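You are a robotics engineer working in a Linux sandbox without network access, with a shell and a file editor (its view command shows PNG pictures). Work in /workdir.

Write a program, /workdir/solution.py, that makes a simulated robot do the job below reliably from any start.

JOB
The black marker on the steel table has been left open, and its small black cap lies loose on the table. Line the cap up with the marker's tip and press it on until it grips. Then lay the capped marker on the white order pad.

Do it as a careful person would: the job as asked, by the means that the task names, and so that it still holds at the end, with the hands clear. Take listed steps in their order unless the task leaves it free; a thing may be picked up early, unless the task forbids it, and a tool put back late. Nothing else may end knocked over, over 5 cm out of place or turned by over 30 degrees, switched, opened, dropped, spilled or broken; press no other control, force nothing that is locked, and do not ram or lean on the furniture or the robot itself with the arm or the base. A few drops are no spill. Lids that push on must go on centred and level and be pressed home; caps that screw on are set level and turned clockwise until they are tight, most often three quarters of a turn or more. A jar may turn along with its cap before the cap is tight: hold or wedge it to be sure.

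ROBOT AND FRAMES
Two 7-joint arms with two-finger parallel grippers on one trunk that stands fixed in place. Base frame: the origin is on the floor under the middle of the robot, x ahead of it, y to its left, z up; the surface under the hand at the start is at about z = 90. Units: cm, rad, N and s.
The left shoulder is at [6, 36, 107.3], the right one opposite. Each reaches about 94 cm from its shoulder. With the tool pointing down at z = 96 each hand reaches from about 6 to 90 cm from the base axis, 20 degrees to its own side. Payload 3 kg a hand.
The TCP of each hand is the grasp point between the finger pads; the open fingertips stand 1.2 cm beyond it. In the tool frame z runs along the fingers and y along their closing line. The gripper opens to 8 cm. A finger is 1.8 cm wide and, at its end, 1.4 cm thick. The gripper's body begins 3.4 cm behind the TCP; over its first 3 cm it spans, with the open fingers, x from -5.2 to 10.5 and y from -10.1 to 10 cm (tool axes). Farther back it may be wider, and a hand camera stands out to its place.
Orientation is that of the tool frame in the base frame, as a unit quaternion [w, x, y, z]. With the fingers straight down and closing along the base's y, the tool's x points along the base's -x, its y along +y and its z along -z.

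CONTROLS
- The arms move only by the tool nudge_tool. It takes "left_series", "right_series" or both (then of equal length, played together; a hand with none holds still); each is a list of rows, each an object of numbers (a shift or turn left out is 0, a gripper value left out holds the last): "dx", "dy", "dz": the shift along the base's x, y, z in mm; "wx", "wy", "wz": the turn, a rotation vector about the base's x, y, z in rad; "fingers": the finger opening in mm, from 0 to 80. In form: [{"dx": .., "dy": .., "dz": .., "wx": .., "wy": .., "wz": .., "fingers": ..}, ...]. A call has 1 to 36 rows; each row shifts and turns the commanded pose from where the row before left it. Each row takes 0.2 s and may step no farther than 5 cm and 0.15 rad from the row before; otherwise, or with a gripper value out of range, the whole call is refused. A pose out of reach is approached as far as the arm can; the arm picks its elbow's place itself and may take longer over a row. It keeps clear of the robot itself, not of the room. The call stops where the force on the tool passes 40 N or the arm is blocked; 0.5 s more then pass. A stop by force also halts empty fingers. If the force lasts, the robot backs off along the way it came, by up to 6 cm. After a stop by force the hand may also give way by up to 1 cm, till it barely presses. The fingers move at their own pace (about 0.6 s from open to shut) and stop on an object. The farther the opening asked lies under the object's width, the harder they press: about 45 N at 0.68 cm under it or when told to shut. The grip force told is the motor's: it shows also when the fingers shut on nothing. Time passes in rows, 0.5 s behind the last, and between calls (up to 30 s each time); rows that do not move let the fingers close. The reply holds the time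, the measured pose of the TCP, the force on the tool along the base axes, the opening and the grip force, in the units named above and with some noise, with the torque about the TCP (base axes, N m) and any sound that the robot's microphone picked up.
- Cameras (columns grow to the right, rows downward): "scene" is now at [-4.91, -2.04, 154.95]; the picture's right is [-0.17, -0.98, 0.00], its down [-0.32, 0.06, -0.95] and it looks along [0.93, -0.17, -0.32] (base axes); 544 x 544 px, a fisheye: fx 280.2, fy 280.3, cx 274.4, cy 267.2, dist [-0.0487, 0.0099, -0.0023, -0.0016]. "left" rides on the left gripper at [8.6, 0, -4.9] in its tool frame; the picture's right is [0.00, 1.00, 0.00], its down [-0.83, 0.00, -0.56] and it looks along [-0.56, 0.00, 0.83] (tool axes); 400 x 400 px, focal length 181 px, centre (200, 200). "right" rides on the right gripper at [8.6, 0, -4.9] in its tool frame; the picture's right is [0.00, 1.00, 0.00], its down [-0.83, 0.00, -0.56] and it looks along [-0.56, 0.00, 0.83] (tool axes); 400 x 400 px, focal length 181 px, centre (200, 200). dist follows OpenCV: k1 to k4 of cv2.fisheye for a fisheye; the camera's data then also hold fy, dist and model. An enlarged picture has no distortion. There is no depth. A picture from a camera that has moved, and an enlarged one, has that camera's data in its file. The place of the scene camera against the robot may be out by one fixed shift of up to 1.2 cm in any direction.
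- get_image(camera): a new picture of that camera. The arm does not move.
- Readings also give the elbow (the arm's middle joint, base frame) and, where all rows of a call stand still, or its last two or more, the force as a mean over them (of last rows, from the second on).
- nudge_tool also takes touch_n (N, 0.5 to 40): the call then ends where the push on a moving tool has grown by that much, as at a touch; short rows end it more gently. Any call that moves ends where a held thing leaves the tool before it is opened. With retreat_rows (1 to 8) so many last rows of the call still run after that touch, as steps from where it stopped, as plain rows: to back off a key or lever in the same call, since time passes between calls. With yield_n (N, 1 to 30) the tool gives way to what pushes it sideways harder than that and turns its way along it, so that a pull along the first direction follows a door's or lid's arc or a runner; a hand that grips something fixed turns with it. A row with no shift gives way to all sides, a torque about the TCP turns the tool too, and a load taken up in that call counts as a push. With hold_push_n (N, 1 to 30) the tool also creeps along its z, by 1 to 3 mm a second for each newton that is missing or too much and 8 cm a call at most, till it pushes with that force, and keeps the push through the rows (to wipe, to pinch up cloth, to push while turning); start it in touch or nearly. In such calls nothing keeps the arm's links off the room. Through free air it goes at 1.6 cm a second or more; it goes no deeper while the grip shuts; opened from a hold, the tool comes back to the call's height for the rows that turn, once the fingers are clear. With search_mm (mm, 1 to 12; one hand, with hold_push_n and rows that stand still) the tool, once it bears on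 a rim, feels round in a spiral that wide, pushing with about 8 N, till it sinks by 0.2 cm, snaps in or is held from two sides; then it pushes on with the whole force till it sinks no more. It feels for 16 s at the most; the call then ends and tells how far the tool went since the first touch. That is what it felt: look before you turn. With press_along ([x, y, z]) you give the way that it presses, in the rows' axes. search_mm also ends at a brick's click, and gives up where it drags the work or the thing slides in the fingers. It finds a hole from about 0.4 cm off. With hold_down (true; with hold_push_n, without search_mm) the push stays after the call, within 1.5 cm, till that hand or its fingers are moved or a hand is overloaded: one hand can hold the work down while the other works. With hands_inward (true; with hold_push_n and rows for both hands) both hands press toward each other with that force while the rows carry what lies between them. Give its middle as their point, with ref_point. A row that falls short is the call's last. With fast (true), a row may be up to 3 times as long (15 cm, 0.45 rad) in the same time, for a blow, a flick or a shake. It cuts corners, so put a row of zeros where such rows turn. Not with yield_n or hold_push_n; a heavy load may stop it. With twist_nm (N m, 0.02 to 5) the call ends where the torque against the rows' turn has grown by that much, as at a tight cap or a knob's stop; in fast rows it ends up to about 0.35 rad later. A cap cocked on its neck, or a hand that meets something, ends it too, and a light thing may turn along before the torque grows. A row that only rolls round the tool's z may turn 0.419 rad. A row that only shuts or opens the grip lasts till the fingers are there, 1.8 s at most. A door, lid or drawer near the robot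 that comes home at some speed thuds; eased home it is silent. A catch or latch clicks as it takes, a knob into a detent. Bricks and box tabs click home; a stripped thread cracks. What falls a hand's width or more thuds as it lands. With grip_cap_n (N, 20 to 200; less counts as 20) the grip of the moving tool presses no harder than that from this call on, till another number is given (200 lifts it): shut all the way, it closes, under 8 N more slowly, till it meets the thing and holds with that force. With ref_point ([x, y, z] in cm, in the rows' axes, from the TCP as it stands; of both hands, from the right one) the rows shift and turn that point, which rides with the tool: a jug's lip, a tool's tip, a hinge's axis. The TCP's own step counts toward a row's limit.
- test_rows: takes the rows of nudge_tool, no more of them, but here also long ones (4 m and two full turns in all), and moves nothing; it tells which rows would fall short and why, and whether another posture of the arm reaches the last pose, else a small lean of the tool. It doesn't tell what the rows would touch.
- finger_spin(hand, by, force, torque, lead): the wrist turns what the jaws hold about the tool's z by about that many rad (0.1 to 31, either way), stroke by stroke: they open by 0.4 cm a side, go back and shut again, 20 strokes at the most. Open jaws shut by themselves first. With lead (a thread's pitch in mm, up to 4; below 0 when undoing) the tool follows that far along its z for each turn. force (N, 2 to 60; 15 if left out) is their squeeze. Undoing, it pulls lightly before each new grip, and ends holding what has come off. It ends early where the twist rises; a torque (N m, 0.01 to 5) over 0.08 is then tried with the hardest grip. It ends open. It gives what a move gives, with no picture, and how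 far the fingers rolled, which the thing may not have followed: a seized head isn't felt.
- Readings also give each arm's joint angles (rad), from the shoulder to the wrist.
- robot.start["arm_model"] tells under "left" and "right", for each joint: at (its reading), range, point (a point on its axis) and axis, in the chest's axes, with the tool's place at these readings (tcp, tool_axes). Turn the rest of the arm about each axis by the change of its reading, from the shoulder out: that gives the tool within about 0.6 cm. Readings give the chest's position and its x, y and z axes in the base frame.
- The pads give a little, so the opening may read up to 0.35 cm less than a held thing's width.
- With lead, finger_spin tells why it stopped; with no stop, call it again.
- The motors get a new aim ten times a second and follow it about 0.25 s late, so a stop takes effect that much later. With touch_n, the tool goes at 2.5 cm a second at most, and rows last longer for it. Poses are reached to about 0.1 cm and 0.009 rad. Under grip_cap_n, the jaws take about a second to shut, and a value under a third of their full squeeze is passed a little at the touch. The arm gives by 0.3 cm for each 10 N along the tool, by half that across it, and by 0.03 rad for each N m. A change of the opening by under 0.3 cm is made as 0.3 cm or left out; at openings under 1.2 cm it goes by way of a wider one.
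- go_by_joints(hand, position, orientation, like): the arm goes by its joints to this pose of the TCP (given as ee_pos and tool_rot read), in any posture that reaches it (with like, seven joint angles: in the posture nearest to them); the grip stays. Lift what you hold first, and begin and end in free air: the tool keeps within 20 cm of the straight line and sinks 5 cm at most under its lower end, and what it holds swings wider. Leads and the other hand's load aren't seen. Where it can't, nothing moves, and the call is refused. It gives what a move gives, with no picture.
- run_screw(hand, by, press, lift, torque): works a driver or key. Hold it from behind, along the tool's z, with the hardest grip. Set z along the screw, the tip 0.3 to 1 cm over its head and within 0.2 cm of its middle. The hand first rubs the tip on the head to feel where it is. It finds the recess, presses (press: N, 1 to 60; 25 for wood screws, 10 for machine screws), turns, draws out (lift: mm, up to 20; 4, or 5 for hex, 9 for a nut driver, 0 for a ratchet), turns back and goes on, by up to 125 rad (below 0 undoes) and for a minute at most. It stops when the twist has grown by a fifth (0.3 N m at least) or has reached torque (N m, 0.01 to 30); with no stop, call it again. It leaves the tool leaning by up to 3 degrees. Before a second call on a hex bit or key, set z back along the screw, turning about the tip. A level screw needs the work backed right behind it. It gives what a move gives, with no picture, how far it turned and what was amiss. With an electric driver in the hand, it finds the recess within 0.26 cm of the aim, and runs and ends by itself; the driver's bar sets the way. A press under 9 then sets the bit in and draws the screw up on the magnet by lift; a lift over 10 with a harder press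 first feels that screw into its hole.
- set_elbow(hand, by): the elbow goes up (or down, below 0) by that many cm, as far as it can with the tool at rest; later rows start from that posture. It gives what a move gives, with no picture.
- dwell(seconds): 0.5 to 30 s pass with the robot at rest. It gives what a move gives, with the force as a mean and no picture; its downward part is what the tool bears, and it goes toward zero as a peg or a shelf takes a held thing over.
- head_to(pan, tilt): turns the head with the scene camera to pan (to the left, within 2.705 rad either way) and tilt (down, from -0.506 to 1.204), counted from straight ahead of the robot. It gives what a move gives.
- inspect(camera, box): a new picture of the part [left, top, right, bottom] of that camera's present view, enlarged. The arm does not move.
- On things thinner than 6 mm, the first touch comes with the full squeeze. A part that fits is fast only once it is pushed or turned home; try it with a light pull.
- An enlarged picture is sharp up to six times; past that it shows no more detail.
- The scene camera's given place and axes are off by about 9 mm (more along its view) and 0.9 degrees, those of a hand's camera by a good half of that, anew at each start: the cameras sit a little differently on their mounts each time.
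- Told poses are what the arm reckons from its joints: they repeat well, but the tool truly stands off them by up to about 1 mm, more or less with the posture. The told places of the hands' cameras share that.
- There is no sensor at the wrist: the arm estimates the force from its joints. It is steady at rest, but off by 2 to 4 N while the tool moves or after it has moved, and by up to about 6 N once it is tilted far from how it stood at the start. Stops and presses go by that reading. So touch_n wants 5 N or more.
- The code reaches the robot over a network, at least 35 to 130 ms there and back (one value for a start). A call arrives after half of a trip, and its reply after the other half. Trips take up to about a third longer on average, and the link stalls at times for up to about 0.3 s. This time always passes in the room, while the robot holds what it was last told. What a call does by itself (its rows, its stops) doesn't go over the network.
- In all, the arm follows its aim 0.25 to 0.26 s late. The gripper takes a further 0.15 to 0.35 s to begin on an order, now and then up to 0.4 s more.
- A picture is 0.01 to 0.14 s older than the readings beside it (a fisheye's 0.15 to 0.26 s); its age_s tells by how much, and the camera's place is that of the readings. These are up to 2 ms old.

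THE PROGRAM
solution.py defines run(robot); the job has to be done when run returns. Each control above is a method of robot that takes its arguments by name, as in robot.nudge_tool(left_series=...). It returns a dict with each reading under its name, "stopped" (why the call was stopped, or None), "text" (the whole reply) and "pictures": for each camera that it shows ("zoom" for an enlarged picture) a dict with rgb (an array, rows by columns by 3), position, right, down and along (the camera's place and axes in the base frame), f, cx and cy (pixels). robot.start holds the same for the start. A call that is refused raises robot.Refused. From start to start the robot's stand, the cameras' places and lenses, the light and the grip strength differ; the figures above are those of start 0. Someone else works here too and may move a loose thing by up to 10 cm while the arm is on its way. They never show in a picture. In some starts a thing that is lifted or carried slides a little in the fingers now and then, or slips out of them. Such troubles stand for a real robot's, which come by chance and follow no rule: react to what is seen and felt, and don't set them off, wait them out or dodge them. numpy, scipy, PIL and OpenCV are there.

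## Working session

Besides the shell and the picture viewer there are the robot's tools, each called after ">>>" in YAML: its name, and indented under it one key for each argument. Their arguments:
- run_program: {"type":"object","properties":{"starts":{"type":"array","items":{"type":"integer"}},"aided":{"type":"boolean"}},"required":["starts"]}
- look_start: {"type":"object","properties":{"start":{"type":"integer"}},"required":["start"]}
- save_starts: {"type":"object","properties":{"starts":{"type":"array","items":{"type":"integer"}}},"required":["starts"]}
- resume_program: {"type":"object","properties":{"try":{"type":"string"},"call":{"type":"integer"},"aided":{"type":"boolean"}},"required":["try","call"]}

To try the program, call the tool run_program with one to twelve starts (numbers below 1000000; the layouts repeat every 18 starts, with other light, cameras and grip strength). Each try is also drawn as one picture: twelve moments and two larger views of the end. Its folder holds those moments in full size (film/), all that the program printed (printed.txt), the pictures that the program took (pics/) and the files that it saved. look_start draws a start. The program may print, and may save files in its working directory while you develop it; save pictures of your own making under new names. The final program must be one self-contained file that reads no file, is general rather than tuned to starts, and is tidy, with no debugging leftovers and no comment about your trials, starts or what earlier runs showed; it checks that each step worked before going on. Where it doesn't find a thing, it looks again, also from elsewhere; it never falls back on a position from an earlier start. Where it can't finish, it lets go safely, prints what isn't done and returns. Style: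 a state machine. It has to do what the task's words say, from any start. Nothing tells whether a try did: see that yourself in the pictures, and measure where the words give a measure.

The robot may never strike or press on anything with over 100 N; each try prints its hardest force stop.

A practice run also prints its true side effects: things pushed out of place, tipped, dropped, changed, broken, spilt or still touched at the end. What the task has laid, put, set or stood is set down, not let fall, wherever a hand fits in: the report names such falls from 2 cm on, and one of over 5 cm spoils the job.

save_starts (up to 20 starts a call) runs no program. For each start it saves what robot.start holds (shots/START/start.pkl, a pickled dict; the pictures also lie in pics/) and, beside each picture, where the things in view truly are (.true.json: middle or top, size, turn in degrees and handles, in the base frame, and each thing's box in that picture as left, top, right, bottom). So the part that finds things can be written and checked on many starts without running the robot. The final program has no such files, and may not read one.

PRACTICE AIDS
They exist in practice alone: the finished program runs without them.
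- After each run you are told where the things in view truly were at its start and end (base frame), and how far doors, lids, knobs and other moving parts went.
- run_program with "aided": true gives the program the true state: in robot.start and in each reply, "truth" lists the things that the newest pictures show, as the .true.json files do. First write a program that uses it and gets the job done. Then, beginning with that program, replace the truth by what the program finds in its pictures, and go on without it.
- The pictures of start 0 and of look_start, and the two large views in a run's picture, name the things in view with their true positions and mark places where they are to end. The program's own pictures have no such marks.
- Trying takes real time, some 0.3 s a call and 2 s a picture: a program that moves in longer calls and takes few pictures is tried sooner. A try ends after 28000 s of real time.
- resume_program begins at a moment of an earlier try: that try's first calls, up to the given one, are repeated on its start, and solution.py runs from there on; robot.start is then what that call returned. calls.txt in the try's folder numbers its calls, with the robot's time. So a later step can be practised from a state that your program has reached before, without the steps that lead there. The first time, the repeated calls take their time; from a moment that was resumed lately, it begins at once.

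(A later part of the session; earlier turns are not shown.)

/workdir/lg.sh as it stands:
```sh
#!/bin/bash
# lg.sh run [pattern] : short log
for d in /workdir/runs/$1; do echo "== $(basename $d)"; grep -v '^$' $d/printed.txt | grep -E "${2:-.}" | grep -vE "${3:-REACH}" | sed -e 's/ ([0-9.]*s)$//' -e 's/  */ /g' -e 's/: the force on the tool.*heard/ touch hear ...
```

>>> run_program:
  starts: [126,129,130,131,132,133,134,135]
  aided: true

```text
start 126: the program ran to its end; ended at 526 s after 579 calls; force stops 0; side effects: none; picture: runs/029_start126/film.png
truly, at the start (base frame, cm): marker middle [69.3, -14.5, 90.7], turned -78.0 degrees; order pad middle [65.8, 6.8, 90.7], turned -66.0 degrees; box lid middle [62.9, 28.2, 96.1], turned to 98.4 degrees (shut 98.0, open 0.0); fried-chicken box middle [65.8, 29.4, 95.9], turned -67.0 degrees; corner tab middle [59.8, -28.5, 92.5], turned to 0.0 degrees (shut 89.0, open 0.0); corner tab middle [60.0, -28.5, 92.5], turned to -0.0 degrees (shut 89.0, open 0.0); corner tab middle [59.9, -29.0, 92.3], turned to -0.0 degrees (shut 89.0, open 0.0); corner tab middle [59.6, -28.9, 92.3], turned to 0.0 degrees (shut 89.0, open 0.0); lid side flap middle [67.7, -24.8, 92.5], turned to -0.0 degrees (shut 101.0, open 0.0); lid side flap middle [67.6, -25.1, 92.3], turned to 0.0 degrees (shut 101.0, open 0.0); lid side flap middle [68.0, -25.4, 92.3], turned to -0.0 degrees (shut 101.0, open 0.0); side wall panel middle [51.8, -32.8, 92.5], turned to -0.0 degrees (shut 80.0, open 0.0); side wall panel middle [52.1, -33.1, 92.4], turned to -0.0 degrees (shut 80.0, open 0.0); side wall panel middle [51.6, -32.9, 92.5], turned to -0.0 degrees (shut 80.0, open 0.0); marker cap middle [62.1, -11.0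, 92.1], turned -90.0 degrees; side wall panel middle [51.5, -33.4, 92.3], turned to 0.0 degrees (shut 80.0, open 0.0)
truly, at the end (base frame, cm): marker middle [63.4, 5.9, 91.5], turned 81.0 degrees; order pad middle [65.7, 7.2, 90.7], turned -67.0 degrees; corner tab middle [43.3, -37.0, 92.5], turned to 0.0 degrees (shut 89.0, open 0.0); corner tab middle [43.5, -36.7, 92.5], turned to 0.0 degrees (shut 89.0, open 0.0); side wall panel middle [51.6, -32.9, 92.5], turned to -0.0 degrees (shut 80.0, open 0.0); side wall panel middle [51.8, -32.8, 92.5], turned to -0.0 degrees (shut 80.0, open 0.0); corner tab middle [43.2, -37.5, 92.3], turned to 0.0 degrees (shut 89.0, open 0.0); box lid middle [62.9, 28.2, 96.1], turned to 98.4 degrees (shut 98.0, open 0.0); corner tab middle [59.8, -28.5, 92.5], turned to 0.0 degrees (shut 89.0, open 0.0); front wall panel middle [49.1, -48.1, 92.5], turned to 0.0 degrees (shut 83.0, open 0.0); blue-backed box blank middle [57.3, -44.0, 92.5], turned -63.0 degrees; fried-chicken box middle [65.8, 29.4, 95.9], turned -67.0 degrees; front wall panel middle [49.0, -48.5, 92.3], turned to 0.0 degrees (shut 83.0, open 0.0); stiff spare blank middle [63.6, -41.1, 92.2], turned -62.0 degrees; stiff spare blank middle [63.4, -40.9, 91.9], turned -62.0 degrees; stiff spare blank middle [63.5, -41.1, 92.0], turned -63.0 degrees
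truly, parts that move: box lid turns from 98 (shut) to 0 (open) degrees: 98.4 at the start, 98.4 to 98.4 on the way, 98.4 at the end; corner tab turns from 89 (shut) to 0 (open) degrees: 0 at the start, 0 to 0 on the way, 0 at the end; corner tab turns from 89 (shut) to 0 (open) degrees: -0 at the start, -0 to -0 on the way, -0 at the end; corner tab turns from 89 (shut) to 0 (open) degrees: -0 at the start, -0 to -0 on the way, -0 at the end; corner tab turns from 89 (shut) to 0 (open) degrees: 0 at the start, 0 to 0 on the way, 0 at the end; lid side flap turns from 101 (shut) to 0 (open) degrees: -0 at the start, -0 to -0 on the way, -0 at the end; lid side flap turns from 101 (shut) to 0 (open) degrees: 0 at the start, 0 to 0 on the way, 0 at the end; lid side flap turns from 101 (shut) to 0 (open) degrees: -0 at the start, -0 to -0 on the way, -0 at the end

start 129: the program ran to its end; ended at 231 s after 210 calls; force stops 0; side effects: none; picture: runs/029_start129/film.png
truly, at the start (base frame, cm): marker middle [69.3, -14.5, 90.7], turned -78.0 degrees; order pad middle [65.8, 6.8, 90.7], turned -66.0 degrees; box lid middle [62.9, 28.2, 96.1], turned to 98.4 degrees (shut 98.0, open 0.0); fried-chicken box middle [65.8, 29.4, 95.9], turned -67.0 degrees; fried-chicken box middle [80.4, 35.0, 98.2], turned 54.0 degrees; lid side flap middle [78.8, 26.5, 90.8], turned to 1.3 degrees (shut 104.0, open 0.0); lid side flap middle [80.5, 25.2, 91.3], turned to -0.2 degrees (shut 104.0, open 0.0); side wall panel middle [51.6, -32.9, 92.5], turned to -0.0 degrees (shut 80.0, open 0.0); side wall panel middle [51.8, -32.8, 92.5], turned to -0.0 degrees (shut 80.0, open 0.0); side wall panel middle [51.5, -33.4, 92.3], turned to 0.0 degrees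 (shut 80.0, open 0.0); corner tab middle [59.8, -28.5, 92.5], turned to 0.0 degrees (shut 89.0, open 0.0); corner tab middle [60.0, -28.4, 92.5], turned to -0.0 degrees (shut 89.0, open 0.0); fried-chicken box middle [86.5, 22.9, 99.5], turned 7.0 degrees; fried-chicken box middle [79.9, 43.5, 98.7], turned 80.0 degrees; fried-chicken box middle [81.7, 10.5, 97.9], turned -44.0 degrees; box lid middle [71.6, 45.6, 91.6], turned to 7.8 degrees (shut 98.0, open 0.0)
truly, at the end (base frame, cm): marker middle [63.7, 6.1, 91.5], turned -95.0 degrees; order pad middle [65.9, 6.9, 90.7], turned -66.0 degrees; corner tab middle [43.3, -37.0, 92.5], turned to 0.0 degrees (shut 89.0, open 0.0); corner tab middle [43.5, -36.7, 92.5], turned to 0.0 degrees (shut 89.0, open 0.0); side wall panel middle [51.6, -32.9, 92.5], turned to -0.0 degrees (shut 80.0, open 0.0); side wall panel middle [51.8, -32.8, 92.5], turned to -0.0 degrees (shut 80.0, open 0.0); corner tab middle [43.2, -37.5, 92.3], turned to 0.0 degrees (shut 89.0, open 0.0); box lid middle [62.9, 28.2, 96.1], turned to 98.4 degrees (shut 98.0, open 0.0); corner tab middle [59.8, -28.5, 92.5], turned to 0.0 degrees (shut 89.0, open 0.0); front wall panel middle [49.1, -48.1, 92.5], turned to 0.0 degrees (shut 83.0, open 0.0); blue-backed box blank middle [57.3, -44.0, 92.5], turned -63.0 degrees; fried-chicken box middle [65.8, 29.4, 95.9], turned -67.0 degrees; front wall panel middle [49.0, -48.4, 92.3], turned to 0.0 degrees (shut 83.0, open 0.0); stiff spare blank middle [63.6, -41.1, 92.2], turned -62.0 degrees; stiff spare blank middle [63.4, -40.8, 91.9], turned -62.0 degrees; stiff spare blank middle [63.5, -41.1, 92.0], turned -63.0 degrees
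truly, parts that move: box lid turns from 98 (shut) to 0 (open) degrees: 98.4 at the start, 98.4 to 98.4 on the way, 98.4 at the end; lid side flap turns from 104 (shut) to 0 (open) degrees: 1.3 at the start, 1.3 to 1.3 on the way, 1.3 at the end; lid side flap turns from 104 (shut) to 0 (open) degrees: -0.2 at the start, -0.2 to -0.2 on the way, -0.2 at the end; side wall panel turns from 80 (shut) to 0 (open) degrees: -0 at the start, -0 to -0 on the way, -0 at the end; side wall panel turns from 80 (shut) to 0 (open) degrees: -0 at the start, -0 to -0 on the way, -0 at the end; side wall panel turns from 80 (shut) to 0 (open) degrees: 0 at the start, 0 to 0 on the way, 0 at the end; corner tab turns from 89 (shut) to 0 (open) degrees: 0 at the start, 0 to 0 on the way, 0 at the end; corner tab turns from 89 (shut) to 0 (open) degrees: -0 at the start, -0 to -0 on the way, -0 at the end

start 130: the program ran to its end; ended at 876 s after 697 calls; force stops 0; side effects: none; picture: runs/029_start130/film.png
truly, at the start (base frame, cm): marker middle [74.3, -9.5, 90.7], turned -78.0 degrees; order pad middle [70.8, 11.8, 90.7], turned -66.0 degrees; side wall panel middle [56.6, -27.9, 92.5], turned to -0.0 degrees (shut 80.0, open 0.0); side wall panel middle [56.8, -27.8, 92.5], turned to -0.0 degrees (shut 80.0, open 0.0); side wall panel middle [56.7, -28.2, 92.3], turned to -0.0 degrees (shut 80.0, open 0.0); side wall panel middle [56.5, -28.4, 92.3], turned to 0.0 degrees (shut 80.0, open 0.0); corner tab middle [48.5, -31.7, 92.5], turned to 0.0 degrees (shut 89.0, open 0.0); box lid middle [67.9, 33.2, 96.1], turned to 98.4 degrees (shut 98.0, open 0.0); corner tab middle [48.3, -32.0, 92.5], turned to 0.0 degrees (shut 89.0, open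 0.0); corner tab middle [48.7, -32.1, 92.4], turned to 0.0 degrees (shut 89.0, open 0.0); corner tab middle [48.2, -32.5, 92.3], turned to 0.0 degrees (shut 89.0, open 0.0); corner tab middle [64.8, -23.5, 92.5], turned to 0.0 degrees (shut 89.0, open 0.0); fried-chicken box middle [70.8, 34.4, 95.9], turned -67.0 degrees; blue-backed box blank middle [62.3, -39.0, 92.5], turned -63.0 degrees; front wall panel middle [54.1, -43.1, 92.5], turned to 0.0 degrees (shut 83.0, open 0.0); front wall panel middle [54.0, -43.4, 92.3], turned to 0.0 degrees (shut 83.0, open 0.0)
truly, at the end (base frame, cm): marker middle [68.8, 11.4, 91.5], turned -96.0 degrees; order pad middle [70.9, 11.9, 90.7], turned -66.0 degrees; corner tab middle [48.3, -32.0, 92.5], turned to 0.0 degrees (shut 89.0, open 0.0); corner tab middle [48.5, -31.7, 92.5], turned to 0.0 degrees (shut 89.0, open 0.0); corner tab middle [48.2, -32.5, 92.3], turned to 0.0 degrees (shut 89.0, open 0.0); side wall panel middle [56.6, -27.9, 92.5], turned to -0.0 degrees (shut 80.0, open 0.0); side wall panel middle [56.8, -27.8, 92.5], turned to -0.0 degrees (shut 80.0, open 0.0); front wall panel middle [54.1, -43.1, 92.5], turned to 0.0 degrees (shut 83.0, open 0.0); front wall panel middle [54.0, -43.4, 92.3], turned to 0.0 degrees (shut 83.0, open 0.0); box lid middle [67.9, 33.2, 96.1], turned to 98.4 degrees (shut 98.0, open 0.0); blue-backed box blank middle [62.3, -39.0, 92.5], turned -63.0 degrees; corner tab middle [64.8, -23.5, 92.5], turned to 0.0 degrees (shut 89.0, open 0.0); fried-chicken box middle [70.8, 34.4, 95.9], turned -67.0 degrees; stiff spare blank middle [68.6, -36.1, 92.2], turned -62.0 degrees; stiff spare blank middle [68.4, -35.8, 91.9], turned -62.0 degrees; stiff spare blank middle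 [68.5, -36.1, 92.0], turned -63.0 degrees
truly, parts that move: side wall panel turns from 80 (shut) to 0 (open) degrees: -0 at the start, -0 to -0 on the way, -0 at the end; side wall panel turns from 80 (shut) to 0 (open) degrees: -0 at the start, -0 to -0 on the way, -0 at the end; side wall panel turns from 80 (shut) to 0 (open) degrees: -0 at the start, -0 to -0 on the way, -0 at the end; side wall panel turns from 80 (shut) to 0 (open) degrees: 0 at the start, 0 to 0 on the way, 0 at the end; corner tab turns from 89 (shut) to 0 (open) degrees: 0 at the start, 0 to 0 on the way, 0 at the end; box lid turns from 98 (shut) to 0 (open) degrees: 98.4 at the start, 98.4 to 98.4 on the way, 98.4 at the end; corner tab turns from 89 (shut) to 0 (open) degrees: 0 at the start, 0 to 0 on the way, 0 at the end; corner tab turns from 89 (shut) to 0 (open) degrees: 0 at the start, 0 to 0 on the way, 0 at the end

start 131: the program ran to its end; ended at 2029 s after 2415 calls; force stops 0; side effects: none; picture: runs/029_start131/film.png
truly, at the start (base frame, cm): marker middle [69.3, -9.5, 90.7], turned -78.0 degrees; order pad middle [65.8, 11.8, 90.7], turned -66.0 degrees; box lid middle [62.9, 33.2, 96.1], turned to 98.4 degrees (shut 98.0, open 0.0); side wall panel middle [51.6, -27.9, 92.5], turned to -0.0 degrees (shut 80.0, open 0.0); side wall panel middle [51.8, -27.8, 92.5], turned to -0.0 degrees (shut 80.0, open 0.0); side wall panel middle [51.5, -28.4, 92.3], turned to 0.0 degrees (shut 80.0, open 0.0); corner tab middle [59.8, -23.5, 92.5], turned to 0.0 degrees (shut 89.0, open 0.0); fried-chicken box middle [65.8, 34.4, 95.9], turned -67.0 degrees; corner tab middle [43.5, -31.7, 92.5], turned to 0.0 degrees (shut 89.0, open 0.0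); corner tab middle [43.3, -32.0, 92.5], turned to 0.0 degrees (shut 89.0, open 0.0); corner tab middle [43.7, -32.1, 92.4], turned to 0.0 degrees (shut 89.0, open 0.0); corner tab middle [43.2, -32.5, 92.3], turned to 0.0 degrees (shut 89.0, open 0.0); lid side flap middle [67.7, -19.8, 92.5], turned to -0.0 degrees (shut 101.0, open 0.0); blue-backed box blank middle [57.3, -39.0, 92.5], turned -63.0 degrees; stiff spare blank middle [63.4, -35.9, 91.9], turned -62.0 degrees; back wall panel middle [65.4, -34.8, 92.5], turned to -0.1 degrees (shut 83.0, open 0.0)
truly, at the end (base frame, cm): marker middle [63.2, 12.7, 91.5], turned -88.0 degrees; order pad middle [66.0, 11.8, 90.7], turned -66.0 degrees; corner tab middle [43.3, -32.0, 92.5], turned to 0.0 degrees (shut 89.0, open 0.0); corner tab middle [43.5, -31.7, 92.5], turned to 0.0 degrees (shut 89.0, open 0.0); corner tab middle [43.2, -32.5, 92.3], turned to 0.0 degrees (shut 89.0, open 0.0); side wall panel middle [51.6, -27.9, 92.5], turned to -0.0 degrees (shut 80.0, open 0.0); side wall panel middle [51.8, -27.8, 92.5], turned to -0.0 degrees (shut 80.0, open 0.0); box lid middle [62.9, 33.2, 96.1], turned to 98.4 degrees (shut 98.0, open 0.0); front wall panel middle [49.1, -43.1, 92.5], turned to 0.0 degrees (shut 83.0, open 0.0); front wall panel middle [49.0, -43.5, 92.3], turned to 0.0 degrees (shut 83.0, open 0.0); blue-backed box blank middle [57.3, -39.0, 92.5], turned -63.0 degrees; fried-chicken box middle [65.8, 34.4, 95.9], turned -67.0 degrees; corner tab middle [59.8, -23.5, 92.5], turned to 0.0 degrees (shut 89.0, open 0.0); stiff spare blank middle [63.6, -36.1, 92.2], turned -62.0 degrees; stiff spare blank middle [63.5, -36.1, 92.0], turned -63.0 degrees; stiff spare blank middle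 [63.4, -35.9, 91.9], turned -62.0 degrees
truly, parts that move: box lid turns from 98 (shut) to 0 (open) degrees: 98.4 at the start, 98.4 to 98.4 on the way, 98.4 at the end; side wall panel turns from 80 (shut) to 0 (open) degrees: -0 at the start, -0 to -0 on the way, -0 at the end; side wall panel turns from 80 (shut) to 0 (open) degrees: -0 at the start, -0 to -0 on the way, -0 at the end; side wall panel turns from 80 (shut) to 0 (open) degrees: 0 at the start, 0 to 0 on the way, 0 at the end; corner tab turns from 89 (shut) to 0 (open) degrees: 0 at the start, 0 to 0 on the way, 0 at the end; corner tab turns from 89 (shut) to 0 (open) degrees: 0 at the start, 0 to 0 on the way, 0 at the end; corner tab turns from 89 (shut) to 0 (open) degrees: 0 at the start, 0 to 0 on the way, 0 at the end; corner tab turns from 89 (shut) to 0 (open) degrees: 0 at the start, 0 to 0 on the way, 0 at the end

start 132: the program ran to its end; ended at 441 s after 595 calls; force stops 0; side effects: marker/cap tipped; picture: runs/029_start132/film.png
truly, at the start (base frame, cm): marker middle [69.3, -14.5, 90.7], turned -78.0 degrees; order pad middle [65.8, 6.8, 90.7], turned -66.0 degrees; side wall panel middle [51.6, -32.9, 92.5], turned to -0.0 degrees (shut 80.0, open 0.0); side wall panel middle [51.8, -32.8, 92.5], turned to -0.0 degrees (shut 80.0, open 0.0); side wall panel middle [51.5, -33.4, 92.3], turned to 0.0 degrees (shut 80.0, open 0.0); corner tab middle [59.8, -28.5, 92.5], turned to 0.0 degrees (shut 89.0, open 0.0); corner tab middle [43.5, -36.7, 92.5], turned to 0.0 degrees (shut 89.0, open 0.0); corner tab middle [43.3, -37.0, 92.5], turned to 0.0 degrees (shut 89.0, open 0.0); corner tab middle [43.7, -37.1, 92.4], turned to 0.0 degrees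 (shut 89.0, open 0.0); corner tab middle [43.2, -37.5, 92.3], turned to 0.0 degrees (shut 89.0, open 0.0); blue-backed box blank middle [57.3, -44.0, 92.5], turned -63.0 degrees; box lid middle [62.9, 28.2, 96.1], turned to 98.4 degrees (shut 98.0, open 0.0); stiff spare blank middle [63.6, -41.1, 92.2], turned -62.0 degrees; stiff spare blank middle [63.4, -40.8, 91.9], turned -62.0 degrees; stiff spare blank middle [63.6, -40.8, 92.0], turned -61.0 degrees; back wall panel middle [65.4, -39.8, 92.5], turned to -0.1 degrees (shut 83.0, open 0.0)
truly, at the end (base frame, cm): marker middle [63.9, -9.1, 90.7], turned -102.0 degrees; order pad middle [65.8, 6.8, 90.7], turned -66.0 degrees; corner tab middle [43.3, -37.0, 92.5], turned to 0.0 degrees (shut 89.0, open 0.0); corner tab middle [43.5, -36.7, 92.5], turned to 0.0 degrees (shut 89.0, open 0.0); corner tab middle [43.7, -37.1, 92.4], turned to 0.0 degrees (shut 89.0, open 0.0); side wall panel middle [51.6, -32.9, 92.5], turned to -0.0 degrees (shut 80.0, open 0.0); side wall panel middle [51.8, -32.8, 92.5], turned to -0.0 degrees (shut 80.0, open 0.0); corner tab middle [43.2, -37.5, 92.3], turned to 0.0 degrees (shut 89.0, open 0.0); side wall panel middle [51.5, -33.4, 92.3], turned to -0.0 degrees (shut 80.0, open 0.0); box lid middle [62.9, 28.2, 96.1], turned to 98.4 degrees (shut 98.0, open 0.0); corner tab middle [59.8, -28.5, 92.5], turned to -0.0 degrees (shut 89.0, open 0.0); corner tab middle [60.0, -28.4, 92.5], turned to -0.0 degrees (shut 89.0, open 0.0); front wall panel middle [49.1, -48.1, 92.5], turned to 0.0 degrees (shut 83.0, open 0.0); blue-backed box blank middle [57.3, -44.0, 92.5], turned -63.0 degrees; front wall panel middle [49.5, -48.3, 92.4], turned to 0.0 degrees (shut 83.0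, open 0.0); front wall panel middle [49.0, -48.4, 92.3], turned to 0.0 degrees (shut 83.0, open 0.0)
truly, parts that move: side wall panel turns from 80 (shut) to 0 (open) degrees: -0 at the start, -0 to -0 on the way, -0 at the end; side wall panel turns from 80 (shut) to 0 (open) degrees: -0 at the start, -0 to -0 on the way, -0 at the end; side wall panel turns from 80 (shut) to 0 (open) degrees: 0 at the start, 0 to 0 on the way, 0 at the end; corner tab turns from 89 (shut) to 0 (open) degrees: 0 at the start, 0 to 0 on the way, -0 at the end; corner tab turns from 89 (shut) to 0 (open) degrees: 0 at the start, 0 to 0 on the way, 0 at the end; corner tab turns from 89 (shut) to 0 (open) degrees: 0 at the start, 0 to 0 on the way, 0 at the end; corner tab turns from 89 (shut) to 0 (open) degrees: 0 at the start, 0 to 0 on the way, 0 at the end; corner tab turns from 89 (shut) to 0 (open) degrees: 0 at the start, 0 to 0 on the way, 0 at the end

start 133: the program ran to its end; ended at 255 s after 224 calls; force stops 0; side effects: none; picture: runs/029_start133/film.png
truly, at the start (base frame, cm): marker middle [74.3, -9.5, 90.7], turned -78.0 degrees; order pad middle [70.8, 11.8, 90.7], turned -66.0 degrees; box lid middle [67.9, 33.2, 96.1], turned to 98.4 degrees (shut 98.0, open 0.0); fried-chicken box middle [70.8, 34.4, 95.9], turned -67.0 degrees; corner tab middle [48.3, -32.0, 92.5], turned to 0.0 degrees (shut 89.0, open 0.0); corner tab middle [48.5, -31.7, 92.5], turned to 0.0 degrees (shut 89.0, open 0.0); bottle cap middle [80.9, 1.7, 108.5], turned -70.0 degrees; corner tab middle [48.2, -32.5, 92.3], turned to 0.0 degrees (shut 89.0, open 0.0); side wall panel middle [56.6, -27.9, 92.5], turned to -0.0 degrees (shut 80.0, open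 0.0); side wall panel middle [56.8, -27.8, 92.5], turned to -0.0 degrees (shut 80.0, open 0.0); fried-chicken box middle [86.7, 15.4, 97.9], turned -44.0 degrees; corner tab middle [64.8, -23.5, 92.5], turned to 0.0 degrees (shut 89.0, open 0.0); frosted bottle middle [80.9, 1.7, 99.4], turned -70.0 degrees; front wall panel middle [54.1, -43.1, 92.5], turned to 0.0 degrees (shut 83.0, open 0.0); front wall panel middle [54.0, -43.5, 92.3], turned to 0.0 degrees (shut 83.0, open 0.0); fried-chicken box middle [90.9, 17.3, 99.4], turned -21.0 degrees
truly, at the end (base frame, cm): marker middle [68.8, 10.9, 91.5], turned -94.0 degrees; order pad middle [70.9, 11.8, 90.7], turned -66.0 degrees; corner tab middle [48.3, -32.0, 92.5], turned to 0.0 degrees (shut 89.0, open 0.0); corner tab middle [48.5, -31.7, 92.5], turned to 0.0 degrees (shut 89.0, open 0.0); corner tab middle [48.2, -32.5, 92.3], turned to 0.0 degrees (shut 89.0, open 0.0); side wall panel middle [56.6, -27.9, 92.5], turned to -0.0 degrees (shut 80.0, open 0.0); side wall panel middle [56.8, -27.8, 92.5], turned to -0.0 degrees (shut 80.0, open 0.0); front wall panel middle [54.1, -43.1, 92.5], turned to 0.0 degrees (shut 83.0, open 0.0); front wall panel middle [54.0, -43.5, 92.3], turned to 0.0 degrees (shut 83.0, open 0.0); box lid middle [67.9, 33.2, 96.1], turned to 98.4 degrees (shut 98.0, open 0.0); blue-backed box blank middle [62.3, -39.0, 92.5], turned -63.0 degrees; corner tab middle [64.8, -23.5, 92.5], turned to 0.0 degrees (shut 89.0, open 0.0); fried-chicken box middle [70.8, 34.4, 95.9], turned -67.0 degrees; stiff spare blank middle [68.6, -36.1, 92.2], turned -62.0 degrees; stiff spare blank middle [68.4, -35.9, 91.9], turned -62.0 degrees; stiff spare blank middle [68.5, -36.1, 92.0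], turned -63.0 degrees
truly, parts that move: box lid turns from 98 (shut) to 0 (open) degrees: 98.4 at the start, 98.4 to 98.4 on the way, 98.4 at the end; corner tab turns from 89 (shut) to 0 (open) degrees: 0 at the start, 0 to 0 on the way, 0 at the end; corner tab turns from 89 (shut) to 0 (open) degrees: 0 at the start, 0 to 0 on the way, 0 at the end; corner tab turns from 89 (shut) to 0 (open) degrees: 0 at the start, 0 to 0 on the way, 0 at the end; side wall panel turns from 80 (shut) to 0 (open) degrees: -0 at the start, -0 to -0 on the way, -0 at the end; side wall panel turns from 80 (shut) to 0 (open) degrees: -0 at the start, -0 to -0 on the way, -0 at the end; corner tab turns from 89 (shut) to 0 (open) degrees: 0 at the start, 0 to 0 on the way, 0 at the end; front wall panel turns from 83 (shut) to 0 (open) degrees: 0 at the start, 0 to 0 on the way, 0 at the end

start 134: the program ran to its end; ended at 325 s after 292 calls; force stops 0; side effects: none; picture: runs/029_start134/film.png
truly, at the start (base frame, cm): marker middle [69.3, -9.5, 90.7], turned -78.0 degrees; order pad middle [65.8, 11.8, 90.7], turned -66.0 degrees; side wall panel middle [51.6, -27.9, 92.5], turned to -0.0 degrees (shut 80.0, open 0.0); side wall panel middle [51.8, -27.8, 92.5], turned to -0.0 degrees (shut 80.0, open 0.0); side wall panel middle [51.7, -28.2, 92.3], turned to -0.0 degrees (shut 80.0, open 0.0); side wall panel middle [51.5, -28.4, 92.3], turned to 0.0 degrees (shut 80.0, open 0.0); corner tab middle [43.5, -31.7, 92.5], turned to 0.0 degrees (shut 89.0, open 0.0); corner tab middle [43.3, -32.0, 92.5], turned to 0.0 degrees (shut 89.0, open 0.0); corner tab middle [43.7, -32.1, 92.4], turned to 0.0 degrees (shut 89.0, open 0.0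); corner tab middle [43.2, -32.5, 92.3], turned to 0.0 degrees (shut 89.0, open 0.0); corner tab middle [59.8, -23.5, 92.5], turned to 0.0 degrees (shut 89.0, open 0.0); blue-backed box blank middle [57.3, -39.0, 92.5], turned -63.0 degrees; front wall panel middle [49.1, -43.1, 92.5], turned to 0.0 degrees (shut 83.0, open 0.0); front wall panel middle [49.0, -43.5, 92.3], turned to 0.0 degrees (shut 83.0, open 0.0); stiff spare blank middle [63.4, -35.9, 91.9], turned -62.0 degrees; front wall panel middle [49.2, -43.6, 92.3], turned to 0.0 degrees (shut 83.0, open 0.0)
truly, at the end (base frame, cm): marker middle [64.7, 11.6, 91.5], turned -87.0 degrees; order pad middle [65.8, 11.8, 90.7], turned -66.0 degrees; corner tab middle [43.3, -32.0, 92.5], turned to 0.0 degrees (shut 89.0, open 0.0); corner tab middle [43.5, -31.7, 92.5], turned to 0.0 degrees (shut 89.0, open 0.0); corner tab middle [43.2, -32.5, 92.3], turned to 0.0 degrees (shut 89.0, open 0.0); side wall panel middle [51.6, -27.9, 92.5], turned to -0.0 degrees (shut 80.0, open 0.0); side wall panel middle [51.8, -27.8, 92.5], turned to -0.0 degrees (shut 80.0, open 0.0); box lid middle [62.9, 33.2, 96.1], turned to 98.4 degrees (shut 98.0, open 0.0); front wall panel middle [49.1, -43.1, 92.5], turned to 0.0 degrees (shut 83.0, open 0.0); front wall panel middle [49.0, -43.5, 92.3], turned to 0.0 degrees (shut 83.0, open 0.0); blue-backed box blank middle [57.3, -39.0, 92.5], turned -63.0 degrees; fried-chicken box middle [65.8, 34.4, 95.9], turned -67.0 degrees; corner tab middle [59.8, -23.5, 92.5], turned to 0.0 degrees (shut 89.0, open 0.0); stiff spare blank middle [63.6, -36.1, 92.2], turned -62.0 degrees; stiff spare blank middle [63.5, -36.1, 92.0], turned -63.0 degrees; stiff spare blank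 middle [63.4, -35.9, 91.9], turned -62.0 degrees
truly, parts that move: side wall panel turns from 80 (shut) to 0 (open) degrees: -0 at the start, -0 to -0 on the way, -0 at the end; side wall panel turns from 80 (shut) to 0 (open) degrees: -0 at the start, -0 to -0 on the way, -0 at the end; side wall panel turns from 80 (shut) to 0 (open) degrees: -0 at the start, -0 to -0 on the way, -0 at the end; side wall panel turns from 80 (shut) to 0 (open) degrees: 0 at the start, 0 to 0 on the way, 0 at the end; corner tab turns from 89 (shut) to 0 (open) degrees: 0 at the start, 0 to 0 on the way, 0 at the end; corner tab turns from 89 (shut) to 0 (open) degrees: 0 at the start, 0 to 0 on the way, 0 at the end; corner tab turns from 89 (shut) to 0 (open) degrees: 0 at the start, 0 to 0 on the way, 0 at the end; corner tab turns from 89 (shut) to 0 (open) degrees: 0 at the start, 0 to 0 on the way, 0 at the end

start 135: the program ran to its end; ended at 1976 s after 2633 calls; force stops 0; side effects: none; picture: runs/029_start135/film.png
truly, at the start (base frame, cm): marker middle [69.3, -14.5, 90.7], turned -78.0 degrees; order pad middle [65.8, 6.8, 90.7], turned -66.0 degrees; side wall panel middle [51.8, -32.8, 92.5], turned to -0.0 degrees (shut 80.0, open 0.0); side wall panel middle [51.6, -32.9, 92.5], turned to -0.0 degrees (shut 80.0, open 0.0); corner tab middle [59.8, -28.5, 92.5], turned to 0.0 degrees (shut 89.0, open 0.0); side wall panel middle [51.5, -33.4, 92.3], turned to 0.0 degrees (shut 80.0, open 0.0); corner tab middle [60.0, -28.4, 92.5], turned to -0.0 degrees (shut 89.0, open 0.0); box lid middle [62.9, 28.2, 96.1], turned to 98.4 degrees (shut 98.0, open 0.0); corner tab middle [43.5, -36.7, 92.5], turned to 0.0 degrees (shut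 89.0, open 0.0); corner tab middle [43.7, -37.1, 92.4], turned to 0.0 degrees (shut 89.0, open 0.0); corner tab middle [43.3, -37.0, 92.5], turned to 0.0 degrees (shut 89.0, open 0.0); corner tab middle [43.2, -37.5, 92.3], turned to 0.0 degrees (shut 89.0, open 0.0); lid side flap middle [67.8, -24.8, 92.5], turned to -0.0 degrees (shut 101.0, open 0.0); lid side flap middle [67.6, -25.1, 92.3], turned to 0.0 degrees (shut 101.0, open 0.0); marker cap middle [62.1, -11.0, 92.1], turned -90.0 degrees; fried-chicken box middle [65.8, 29.4, 95.9], turned -67.0 degrees
truly, at the end (base frame, cm): marker middle [64.0, 6.7, 91.5], turned -96.0 degrees; order pad middle [65.9, 6.8, 90.7], turned -66.0 degrees; corner tab middle [43.3, -37.0, 92.5], turned to 0.0 degrees (shut 89.0, open 0.0); corner tab middle [43.5, -36.7, 92.5], turned to 0.0 degrees (shut 89.0, open 0.0); side wall panel middle [51.6, -32.9, 92.5], turned to -0.0 degrees (shut 80.0, open 0.0); side wall panel middle [51.8, -32.8, 92.5], turned to -0.0 degrees (shut 80.0, open 0.0); corner tab middle [43.2, -37.5, 92.3], turned to 0.0 degrees (shut 89.0, open 0.0); box lid middle [62.9, 28.2, 96.1], turned to 98.4 degrees (shut 98.0, open 0.0); corner tab middle [59.8, -28.5, 92.5], turned to 0.0 degrees (shut 89.0, open 0.0); front wall panel middle [49.1, -48.1, 92.5], turned to 0.0 degrees (shut 83.0, open 0.0); blue-backed box blank middle [57.3, -44.0, 92.5], turned -63.0 degrees; fried-chicken box middle [65.8, 29.4, 95.9], turned -67.0 degrees; front wall panel middle [49.0, -48.4, 92.3], turned to 0.0 degrees (shut 83.0, open 0.0); stiff spare blank middle [63.6, -41.1, 92.2], turned -62.0 degrees; stiff spare blank middle [63.4, -40.8, 91.9], turned -62.0 degrees; stiff spare blank middle [63.5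, -41.1, 92.0], turned -63.0 degrees
truly, parts that move: side wall panel turns from 80 (shut) to 0 (open) degrees: -0 at the start, -0 to -0 on the way, -0 at the end; side wall panel turns from 80 (shut) to 0 (open) degrees: -0 at the start, -0 to -0 on the way, -0 at the end; corner tab turns from 89 (shut) to 0 (open) degrees: 0 at the start, 0 to 0 on the way, 0 at the end; side wall panel turns from 80 (shut) to 0 (open) degrees: 0 at the start, 0 to 0 on the way, 0 at the end; corner tab turns from 89 (shut) to 0 (open) degrees: -0 at the start, -0 to -0 on the way, -0 at the end; box lid turns from 98 (shut) to 0 (open) degrees: 98.4 at the start, 98.4 to 98.4 on the way, 98.4 at the end; corner tab turns from 89 (shut) to 0 (open) degrees: 0 at the start, 0 to 0 on the way, 0 at the end; corner tab turns from 89 (shut) to 0 (open) degrees: 0 at the start, 0 to 0 on the way, 0 at the end
```

```bash
cd /workdir && for r in 126 130 131 132 135; do W=140 ./lg.sh "029_start$r" '^[A-Z]|pick_up left|oriented CAP |EXC|let_go|MISS' 'REACH' | sed 's/TRUE ker[^ ]* [^ ]* [^ ]* /T /' | uniq | head -24; done
```

```text
== 029_start126
 [51 #44] pick_up left gap 1.73 F 35.9 grip [0.05 0. 3.27] [0. 0. 1.]
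DROPPED from [ 62.01 2.46 100.77] [([64.1, -1.4, 91.3], 106)]
LINE_UP: the part has slipped out of the left hand
 [114 #121] oriented CAP [64.53 -1.33 91.11] -99 sh 0.80 TRUE ker[66.0, -26.3, 97.3]-92.0/90
TAKE_CAP: there is no room to take the part with the left hand
 [136 #178] let_go right MARKER [ 63.97 -11.51 90.75] 0 sh 1.00
 [219 #253] oriented CAP [64.47 -1.41 91.09] -96 sh 0.76 T cap[64.1, -1.4, 91.3]164.0/106
 [253 #293] move MISS left [ 0.28 1.16 -0.14] 0.05 q [0.833, 0.929, -0.621, 0.529, 0.499, 1.766, 1.726] 't: 253.4\nleft_ee_pos: [66.11, -8.6
 [255 #295] oriented CAP [64.92 -1.48 89.98] 85 sh 0.83 T cap[64.1, -1.4, 91.3]164.0/106
 [298 #353] oriented CAP [64.46 -1.37 91.08] -97 sh 0.80 T cap[64.1, -1.4, 91.3]164.0/106
 [328 #394] oriented CAP [64.88 -1.45 90.05] -95 sh 0.83 T cap[64.1, -1.4, 91.3]164.0/106
TAKE_CAP: the part for the left hand does not stay in place
 [351 #429] pick_up left gap 1.76 F 36.5 grip [-1.72 0. 2.71] [-0.83 0. 0.56]
 [365 #437] let_go left CAP [58.45 6.06 91.27] -80 sh 1.00
 [402 #472] oriented CAP [58.37 8.86 91.37] 104 sh 0.92 T cap[58.1, 8.9, 91.5]14.0/90
 [419 #493] pick_up left gap 1.82 F 35.8 grip [1.49 0. 2.12] [0.82 0. 0.57]
 [473 #537] move MISS left [0.06 0.64 0.28] 0.02 q [1.881, 1.26, -1.386, 1.883, 2.857, 0.452, -0.466] 't: 473.0\nleft_ee_pos: [63.05, -8.22,
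 [509 #567] let_go right CAPPED [63.99 6.46 91.76] -7 sh 1.00
The capped marker lies on the order pad.
== 029_start130
 [52 #42] pick_up left gap 1.73 F 31.2 grip [0.03 0. 3.45] [0.01 0. 1. ]
DROPPED from [ 66.9 6.57 101.81] [([63.5, 3.1, 91.4], 102)]
LINE_UP: the part has slipped out of the left hand
 [120 #110] oriented CAP [63.75 3.14 91.48] -100 sh 0.75 T cap[63.5, 3.1, 91.4]179.0/102
 [136 #130] pick_up left gap 1.63 F 31.1 grip [0.72 0. 3.05] [0.68 0. 0.74]
PRESS: the cap did not snap on
 [216 #173] move MISS left [-0.31 -1.12 -0.44] 0.02 q [0.843, 0.291, -0.354, 1.979, 2.545, 0.438, -1.333] 't: 216.4\nleft_ee_pos: [66.74, 2.
PRESS: the cap did not snap on
 [273 #214] move MISS left [-0.26 -1.12 -0.42] 0.02 q [0.745, 0.291, -0.251, 1.969, 2.569, 0.435, -1.379] 't: 273.1\nleft_ee_pos: [66.89, 2.
PRESS: the parts do not show clearly in the hands
START_OVER: there is no room to move the left hand
PRESS: the cap did not snap on
 [386 #325] move MISS left [-0.15 -0.93 -0.43] 0.02 q [0.588, 0.278, -0.084, 1.97, 2.648, 0.407, -1.496] 't: 385.7\nleft_ee_pos: [66.58, 2.3
PRESS: the cap does not go over the neck
 [589 #460] move MISS left [0.12 0.92 0.41] 0.01 q [0.452, 0.37, 0.115, 1.862, 2.553, 0.346, -1.45] 't: 589.1\nleft_ee_pos: [67.0, -1.48, 10
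 [591 #461] move MISS left [-0.2 -0.56 -0.28] 0.01 q [0.459, 0.386, 0.12, 1.848, 2.552, 0.344, -1.447] 't: 590.7\nleft_ee_pos: [66.8, -2.4, 
PRESS: the cap did not snap on
 [598 #465] move MISS left [-0.08 -0.98 -0.37] 0.01 q [0.387, 0.284, 0.126, 1.953, 2.395, 0.382, -1.312] 't: 597.8\nleft_ee_pos: [66.86, 2.3
 [619 #482] let_go left CAP [63.43 -6.49 90.27] -87 sh 1.00
 [638 #496] let_go right MARKER [70.92 -8.96 90.91] 57 sh 1.00
 [730 #556] oriented CAP [64.16 -6.27 90.68] 92 sh 0.89 T cap[63.8, -6.4, 90.8]-179.0/90
 [756 #602] pick_up left gap 1.76 F 30.9 grip [1.44 0. 2.09] [0.84 0. 0.55]
 [816 #646] move MISS left [0.06 0.65 0.22] 0.02 q [1.768, 1.286, -1.408, 1.916, 2.866, 0.597, -0.49] 't: 816.5\nleft_ee_pos: [67.94, -2.24,
== 029_start131
 [51 #52] pick_up left gap 1.75 F 42.0 grip [-0.01 0. 3.18] [-0. 0. 1.]
DROPPED from [ 62.02 7.83 100.98] [([64.5, 4.0, 91.4], 107)]
LINE_UP: the part has slipped out of the left hand
 [114 #138] oriented CAP [65.07 3.73 90.24] -81 sh 0.69 TRUE ker[67.6, -21.3, 97.3]-90.0/90
 [146 #176] oriented CAP [64.58 3.82 91.35] -78 sh 0.76 TRUE ker[67.6, -21.3, 97.3]-90.0/90
 [176 #214] oriented CAP [64.61 3.84 91.27] -79 sh 0.80 TRUE ker[67.6, -21.3, 97.3]-90.0/90
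 [206 #252] oriented CAP [64.57 3.86 91.38] -79 sh 0.82 TRUE ker[67.6, -21.3, 97.3]-90.0/90
 [236 #289] oriented CAP [64.57 3.9 91.23] -79 sh 0.80 TRUE ker[67.6, -21.3, 97.3]-90.0/90
 [267 #327] oriented CAP [64.72 3.85 90.93] -78 sh 0.76 TRUE ker[67.6, -21.3, 97.3]-90.0/90
 [296 #364] oriented CAP [64.64 3.84 91.1 ] -79 sh 0.73 TRUE ker[67.6, -21.3, 97.3]-90.0/90
TAKE_CAP: the part for the left hand does not stay in place
 [326 #406] oriented CAP [64.63 3.91 91.21] -79 sh 0.75 TRUE ker[67.6, -21.3, 97.3]-90.0/90
 [356 #443] oriented CAP [64.58 3.86 91.24] -79 sh 0.81 TRUE ker[67.6, -21.3, 97.3]-90.0/90
 [386 #481] oriented CAP [64.56 3.85 91.3 ] -79 sh 0.79 TRUE ker[67.6, -21.3, 97.3]-90.0/90
 [416 #519] oriented CAP [64.58 3.87 91.29] -79 sh 0.80 TRUE ker[67.6, -21.3, 97.0]-103.0/93
 [447 #556] oriented CAP [64.57 3.81 91.21] -79 sh 0.80 TRUE ker[67.6, -21.3, 97.0]-103.0/93
 [477 #593] oriented CAP [64.54 3.83 91.34] -79 sh 0.75 TRUE ker[67.6, -21.3, 97.0]-103.0/93
TAKE_CAP: the part for the left hand does not stay in place
 [507 #637] oriented CAP [64.63 3.88 91.21] -79 sh 0.76 TRUE ker[67.6, -21.3, 97.0]-103.0/93
 [537 #674] oriented CAP [64.65 3.87 91.1 ] -79 sh 0.79 TRUE ker[67.5, -21.3, 96.7]-114.0/97
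 [568 #712] oriented CAP [64.64 3.9 91.07] -79 sh 0.79 TRUE ker[67.5, -21.3, 96.7]-114.0/97
 [598 #755] oriented CAP [64.61 3.88 91.31] -79 sh 0.75 TRUE ker[67.5, -21.3, 96.7]-114.0/97
 [629 #792] oriented CAP [64.64 3.84 91.15] -79 sh 0.79 TRUE ker[67.5, -21.3, 96.7]-114.0/97
== 029_start132
 [51 #43] pick_up left gap 1.72 F 41.1 grip [0.08 0. 3.38] [0.01 0. 1. ]
DROPPED from [ 61.99 1.86 101.11] [([59.0, -8.4, 90.8], 90)]
LINE_UP: the part has slipped out of the left hand
 [107 #114] oriented CAP [59.28 -8.57 90.51] 25 sh 0.93 TRUE ker[67.5, -33.6, 97.4]-90.0/90
 [125 #132] pick_up left gap 1.83 F 40.9 grip [-2.43 0. 0.76] [-1. 0. 0.08]
TAKE_CAP: the part has slipped out of the left hand
 [165 #203] oriented CAP [ 59.45 -21.67 92.07] 15 sh 0.75 TRUE ker[67.5, -46.7, 97.4]-90.0/90
 [177 #223] pick_up left gap 1.8 F 40.8 grip [-2.4 0. 1.29] [-0.98 0. 0.19]
 [194 #261] let_go left CAP [ 58.44 -21.53 91.17] -92 sh 1.00
 [214 #302] oriented CAP [ 59.37 -21.61 90.58] 89 sh 0.98 T cap[58.9, -21.6, 90.8]180.0/90
TAKE_CAP: there is no room to move the left hand
 [245 #412] let_go right MARKER [63.97 -9.01 90.89] -11 sh 1.00
SURVEY: there is no room to look from above
TAKE_CAP: there is no room to look from above
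SURVEY: there is no room to look from above
TAKE_CAP: there is no room to look from above
SURVEY: there is no room to look from above
TAKE_CAP: there is no room to look from above
Not done: putting the cap on the marker and laying it on the order pad.
== 029_start135
 [51 #44] pick_up left gap 1.73 F 29.8 grip [0.02 0. 3.33] [0. 0. 1.]
DROPPED from [ 62.1 2.32 100.94] [([64.0, -0.7, 91.5], 110)]
LINE_UP: the part has slipped out of the left hand
 [120 #123] oriented CAP [64.72 -0.73 90.49] -85 sh 0.78 TRUE ker[66.2, -25.6, 97.4]-91.0/90
 [151 #162] oriented CAP [64.31 -0.66 91.03] -85 sh 0.81 TRUE ker[66.2, -25.7, 97.4]-91.0/90
 [182 #201] oriented CAP [64.17 -0.68 91.29] -84 sh 0.81 TRUE ker[66.2, -25.7, 97.4]-91.0/90
 [212 #239] oriented CAP [64.24 -0.68 91.33] -84 sh 0.82 TRUE ker[66.2, -25.7, 97.4]-91.0/90
 [243 #277] oriented CAP [64.21 -0.68 91.26] -84 sh 0.81 TRUE ker[66.2, -25.7, 97.4]-91.0/90
 [273 #313] oriented CAP [64.32 -0.67 91.07] -86 sh 0.80 TRUE ker[66.1, -25.7, 97.4]-91.0/90
 [301 #349] move MISS left [ 0.01 0.82 -0.13] 0.04 q [0.789, 0.956, -0.59, 0.452, 0.48, 1.796, 1.995] 't: 300.8\nleft_ee_pos: [66.68, -7.87,
 [302 #351] oriented CAP [64.24 -0.65 91.21] -85 sh 0.82 TRUE ker[66.2, -25.7, 97.4]-91.0/90
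TAKE_CAP: the part for the left hand does not stay in place
 [330 #394] oriented CAP [64.18 -0.65 91.29] -84 sh 0.75 TRUE ker[66.2, -25.7, 97.4]-91.0/90
 [359 #432] oriented CAP [64.16 -0.67 91.28] -84 sh 0.81 TRUE ker[66.2, -25.7, 97.4]-91.0/90
 [391 #474] oriented CAP [64.24 -0.7 91.17] -85 sh 0.72 TRUE ker[66.2, -25.7, 97.4]-91.0/90
 [422 #512] oriented CAP [64.28 -0.69 91.11] -86 sh 0.79 TRUE ker[66.2, -25.7, 97.4]-91.0/90
 [454 #560] oriented CAP [64.23 -0.67 91.29] -84 sh 0.74 TRUE ker[66.2, -25.7, 97.4]-91.0/90
TAKE_CAP: the part for the left hand does not stay in place
 [484 #601] oriented CAP [64.28 -0.68 91.18] -84 sh 0.81 TRUE ker[66.2, -25.7, 97.4]-91.0/90
 [515 #639] oriented CAP [64.31 -0.66 91.15] -86 sh 0.78 TRUE ker[66.2, -25.6, 97.4]-91.0/90
 [518 #645] move MISS left [ 3.07 -8.83 -0.02] 2.07 q [1.075, 0.787, -0.827, 0.984, 0.538, 1.539, 1.536] 't: 517.8\nleft_ee_pos: [65.91, -7.
TAKE_CAP: the left hand did not get there (None)
 [534 #665] let_go right MARKER [ 64.07 -11.51 91.02] 0 sh 1.00
```

```bash
cd /workdir && cat t_v.py; W=230 ./lg.sh 029_start131 'look_closely|hover|end_shade' | sed -n 5,14p; W=230 ./lg.sh 029_start130 'look_closely|hover|end_shade|measure|push_cap|pick_up' | sed -n '9,34p' | cut -c1-230
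```

```text
from dev import *
import sys
from PIL import Image
ims=[]
for a in sys.argv[1:]:
    run,n=a.split(':'); L=rl(run); d=pic(L,int(n)); im=(255*(d['pic']['rgb']/255.)**0.7).astype('uint8'); ims.append(cv2.resize(im,(450,450),interpolation=cv2.INTER_AREA))
while len(ims)%3: ims.append(0*ims[0])
Image.fromarray(np.vstack([np.hstack(ims[i:i+3]) for i in range(0,len(ims),3)])).save('v.png')
 [43 #43] look_closely CAP [62.04 -6.02 92.3 ] stand sh 0.96 TRUE ker[69.3, -9.5, 90.7]-78.0/90 cap[62.1, -6.0, 92.1]-90.0/0
 [45 #48] hover left cost 0.8 [62.03 -6.02 93.3 ] r[ 0. 0. 46.] open 4.0 usable True clear 1.2
 [48 #50] look_closely CAP [62.07 -5.91 92.19] stand sh 0.98 TRUE ker[69.3, -9.5, 90.7]-78.0/90 cap[62.1, -6.0, 92.1]-90.0/0
 [62 #65] hover right cost 1.5 [ 67.19 -10.1 91.4 ] r[ 0. 0. 12.] open 4.0 usable True clear 1.4
 [62 #66] look_closely MARKER [69.45 -9.39 90.96] 13 sh 0.93 TRUE ker[69.3, -9.5, 90.7]-78.0/90 cap[62.0, 15.5, 96.9]-112.0/1
 [64 #71] hover right cost 1.5 [66.82 -9.98 91.4 ] r[ 0. 0. 13.] open 4.0 usable True clear 1.5
 [64 #72] look_closely MARKER [69.48 -9.39 90.9 ] 13 sh 0.92 TRUE ker[69.3, -9.5, 90.7]-78.0/90 cap[62.0, 15.4, 96.9]-112.0/1
 [66 #77] hover right cost 1.5 [66.85 -9.97 91.4 ] r[ 0. 0. 13.] open 4.0 usable True clear 1.5
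 [69 #79] look_closely MARKER [69.34 -9.41 90.97] 13 sh 0.86 TRUE ker[69.3, -9.5, 90.7]-78.0/90 cap[62.0, 15.4, 96.9]-112.0/1
 [108 #127] end_shade 1.41 CAP [64.75 3.61 90.81] 95 sh 0.40
 [66 #56] hover right cost 0.2 [73.34 -9.64 91.4 ] r[ 0. 0. 12.] open 4.0 usable True clear 1.5
 [69 #58] look_closely MARKER [74.44 -9.41 90.82] 12 sh 0.75 TRUE ker[74.3, -9.5, 90.7]-78.0/90 cap[66.8, 15.3, 96.8]-67.0/0
 [73 #60] pick_up right gap 1.38 F 31.2 grip [-4.55 0. 0.69] [-1. 0. 0.02]
 [112 #102] end_shade 1.46 CAP [63.73 3.21 90.81] -98 sh 0.51
 [120 #110] end_shade 0.78 CAP [63.55 3.74 90.81] 83 sh 0.96
 [125 #115] hover left cost 2.2 [63.79 3.36 92.45] r[-24. 29. 78.] open 4.0 usable True clear 1.3
 [125 #116] look_closely CAP [63.56 3.35 90.81] -97 sh 0.65 TRUE ker[70.9, -21.9, 97.4]-92.0/90 cap[63.5, 3.1, 91.4]179.0/102
 [127 #121] hover left cost 4.3 [63.68 4.36 92.45] r[-25. 28. 80.] open 4.0 usable True clear 1.4
 [127 #122] look_closely CAP [63.6 3.57 90.81] -97 sh 0.65 TRUE ker[70.9, -21.9, 97.4]-92.0/90 cap[63.5, 3.1, 91.4]179.0/102
 [129 #126] hover left cost 2.2 [63.63 3.79 92.45] r[-25. 28. 81.] open 4.0 usable True clear 1.4
 [132 #128] look_closely CAP [63.65 3.7 90.81] -97 sh 0.62 TRUE ker[70.9, -21.9, 97.4]-92.0/90 cap[63.5, 3.1, 91.4]179.0/102
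 [136 #130] pick_up left gap 1.63 F 31.1 grip [0.72 0. 3.05] [0.68 0. 0.74]
 [153 #151] measure_holds sh [0.81 0.71 0.31 0.63 0.71 0.34] mouth [-0.4 -0.14 4.5 ] ang [-3.9 0.6] cap [0.42 0.03 3.3 ] [ 0.61 -0. 0.79] mk [-4.52 -0.01 0.57] [-1. 0.01 0.02]
 [163 #155] measure_holds sh [0.9 0.73 0.32 0.73 0.8 0.29] mouth [ 0.18 -0.01 4.51] ang [ 7.1 -0.2] cap [0.53 0.03 3.29] [0.71 0. 0.71] mk [-4.37 -0.01 0.53] [-1. 0. 0.04]
 [177 #159] measure_holds sh [0.91 0.7 0.54 0.64 0.87 0.2 ] mouth [-0.43 0.02 4.29] ang [0.9 0.4] cap [0.44 0.01 3.4 ] [ 0.71 -0. 0.71] mk [-4.39 -0.02 0.54] [-1. 0.01 0.03]
 [193 #164] measure_holds sh [0.74 0.7 0.55 0.7 0.75 0.29] mouth [0.07 0.03 2.03] ang [0. 0.9] cap [0.59 0. 3.26] [ 0.71 -0.01 0.7 ] mk [-4.37 -0.03 0.52] [-1. -0.01 0.02]
 [203 #166] push_cap 0.00 F 2.5 rel [-0.02 -0.01 2.07]
 [205 #167] push_cap 0.95 F 2.5 rel [-0.07 -0.04 1.09]
 [208 #168] push_cap 2.40 F 8.1 rel [-0.09 -0.02 -0.55]
 [209 #169] push_cap 0.40 F 11.3 rel [-0.13 -0.02 -0.57]
 [211 #170] push_cap 0.40 F 13.9 rel [-0.16 -0.04 -0.55]
 [213 #171] push_cap 0.40 F 17.3 rel [-0.14 -0.04 -0.55]
 [214 #172] push_cap 0.40 F 21.5 rel [-0.17 -0.07 -0.54]
 [228 #193] measure_holds sh [0.93 0.71 0.41 0.65 0.83 0.2 ] mouth [-0.22 0.12 4.23] ang [0.3 0.4] cap [0.58 0.01 3.3 ] [ 0.71 -0. 0.71] mk [-4.54 -0.02 0.6 ] [-1. 0. 0.03]
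 [242 #199] measure_holds sh [0.69 0.69 0.44 0.7 0.83 0.21] mouth [-0.06 0.04 2.2 ] ang [ 0.1 -0. ] cap [0.56 0. 3.31] [ 0.7 -0.01 0.71] mk [-4.48 -0.01 0.57] [-1. 0.01 0.03]
 [250 #201] push_cap 0.00 F 1.3 rel [-0.03 0.01 2.05]
```

```bash
cd /workdir && W=200 ./lg.sh 029_start131 'look_closely|hover|end_shade' | sed -n 15,19p; python t_v.py 029_start130:102 029_start130:110 029_start130:128 029_start130:162 029_start130:163 029_start130:164; W=230 ./lg.sh 029_start130 'stopped' | head -5
```

```text
 [114 #138] end_shade 0.90 CAP [64.58 4.52 90.81] 109 sh 0.74
 [123 #145] hover left cost 29.5 [65.04 3.96 92.28] r[ -4. -9. -49.] open 5.2 usable False clear 1.2
 [123 #146] look_closely CAP [64.96 3.49 90.81] -83 sh 0.28 TRUE ker[67.6, -21.3, 97.3]-90.0/90 cap[64.5, 4.0, 91.4]-178.0/107
 [138 #162] end_shade 0.99 CAP [64.52 3.71 90.81] 105 sh 0.42
 [146 #176] end_shade 0.83 CAP [64.58 4.54 90.81] 110 sh 0.77
== 029_start130
 [634 #494] call ['right_series'] stopped=stopped in row 5 (right hand) touch heard=None
 [816 #646] call ['left_series'] stopped=None heard=snap
 [852 #673] call ['right_series'] stopped=stopped in row 5 (right hand) touch heard=None
```

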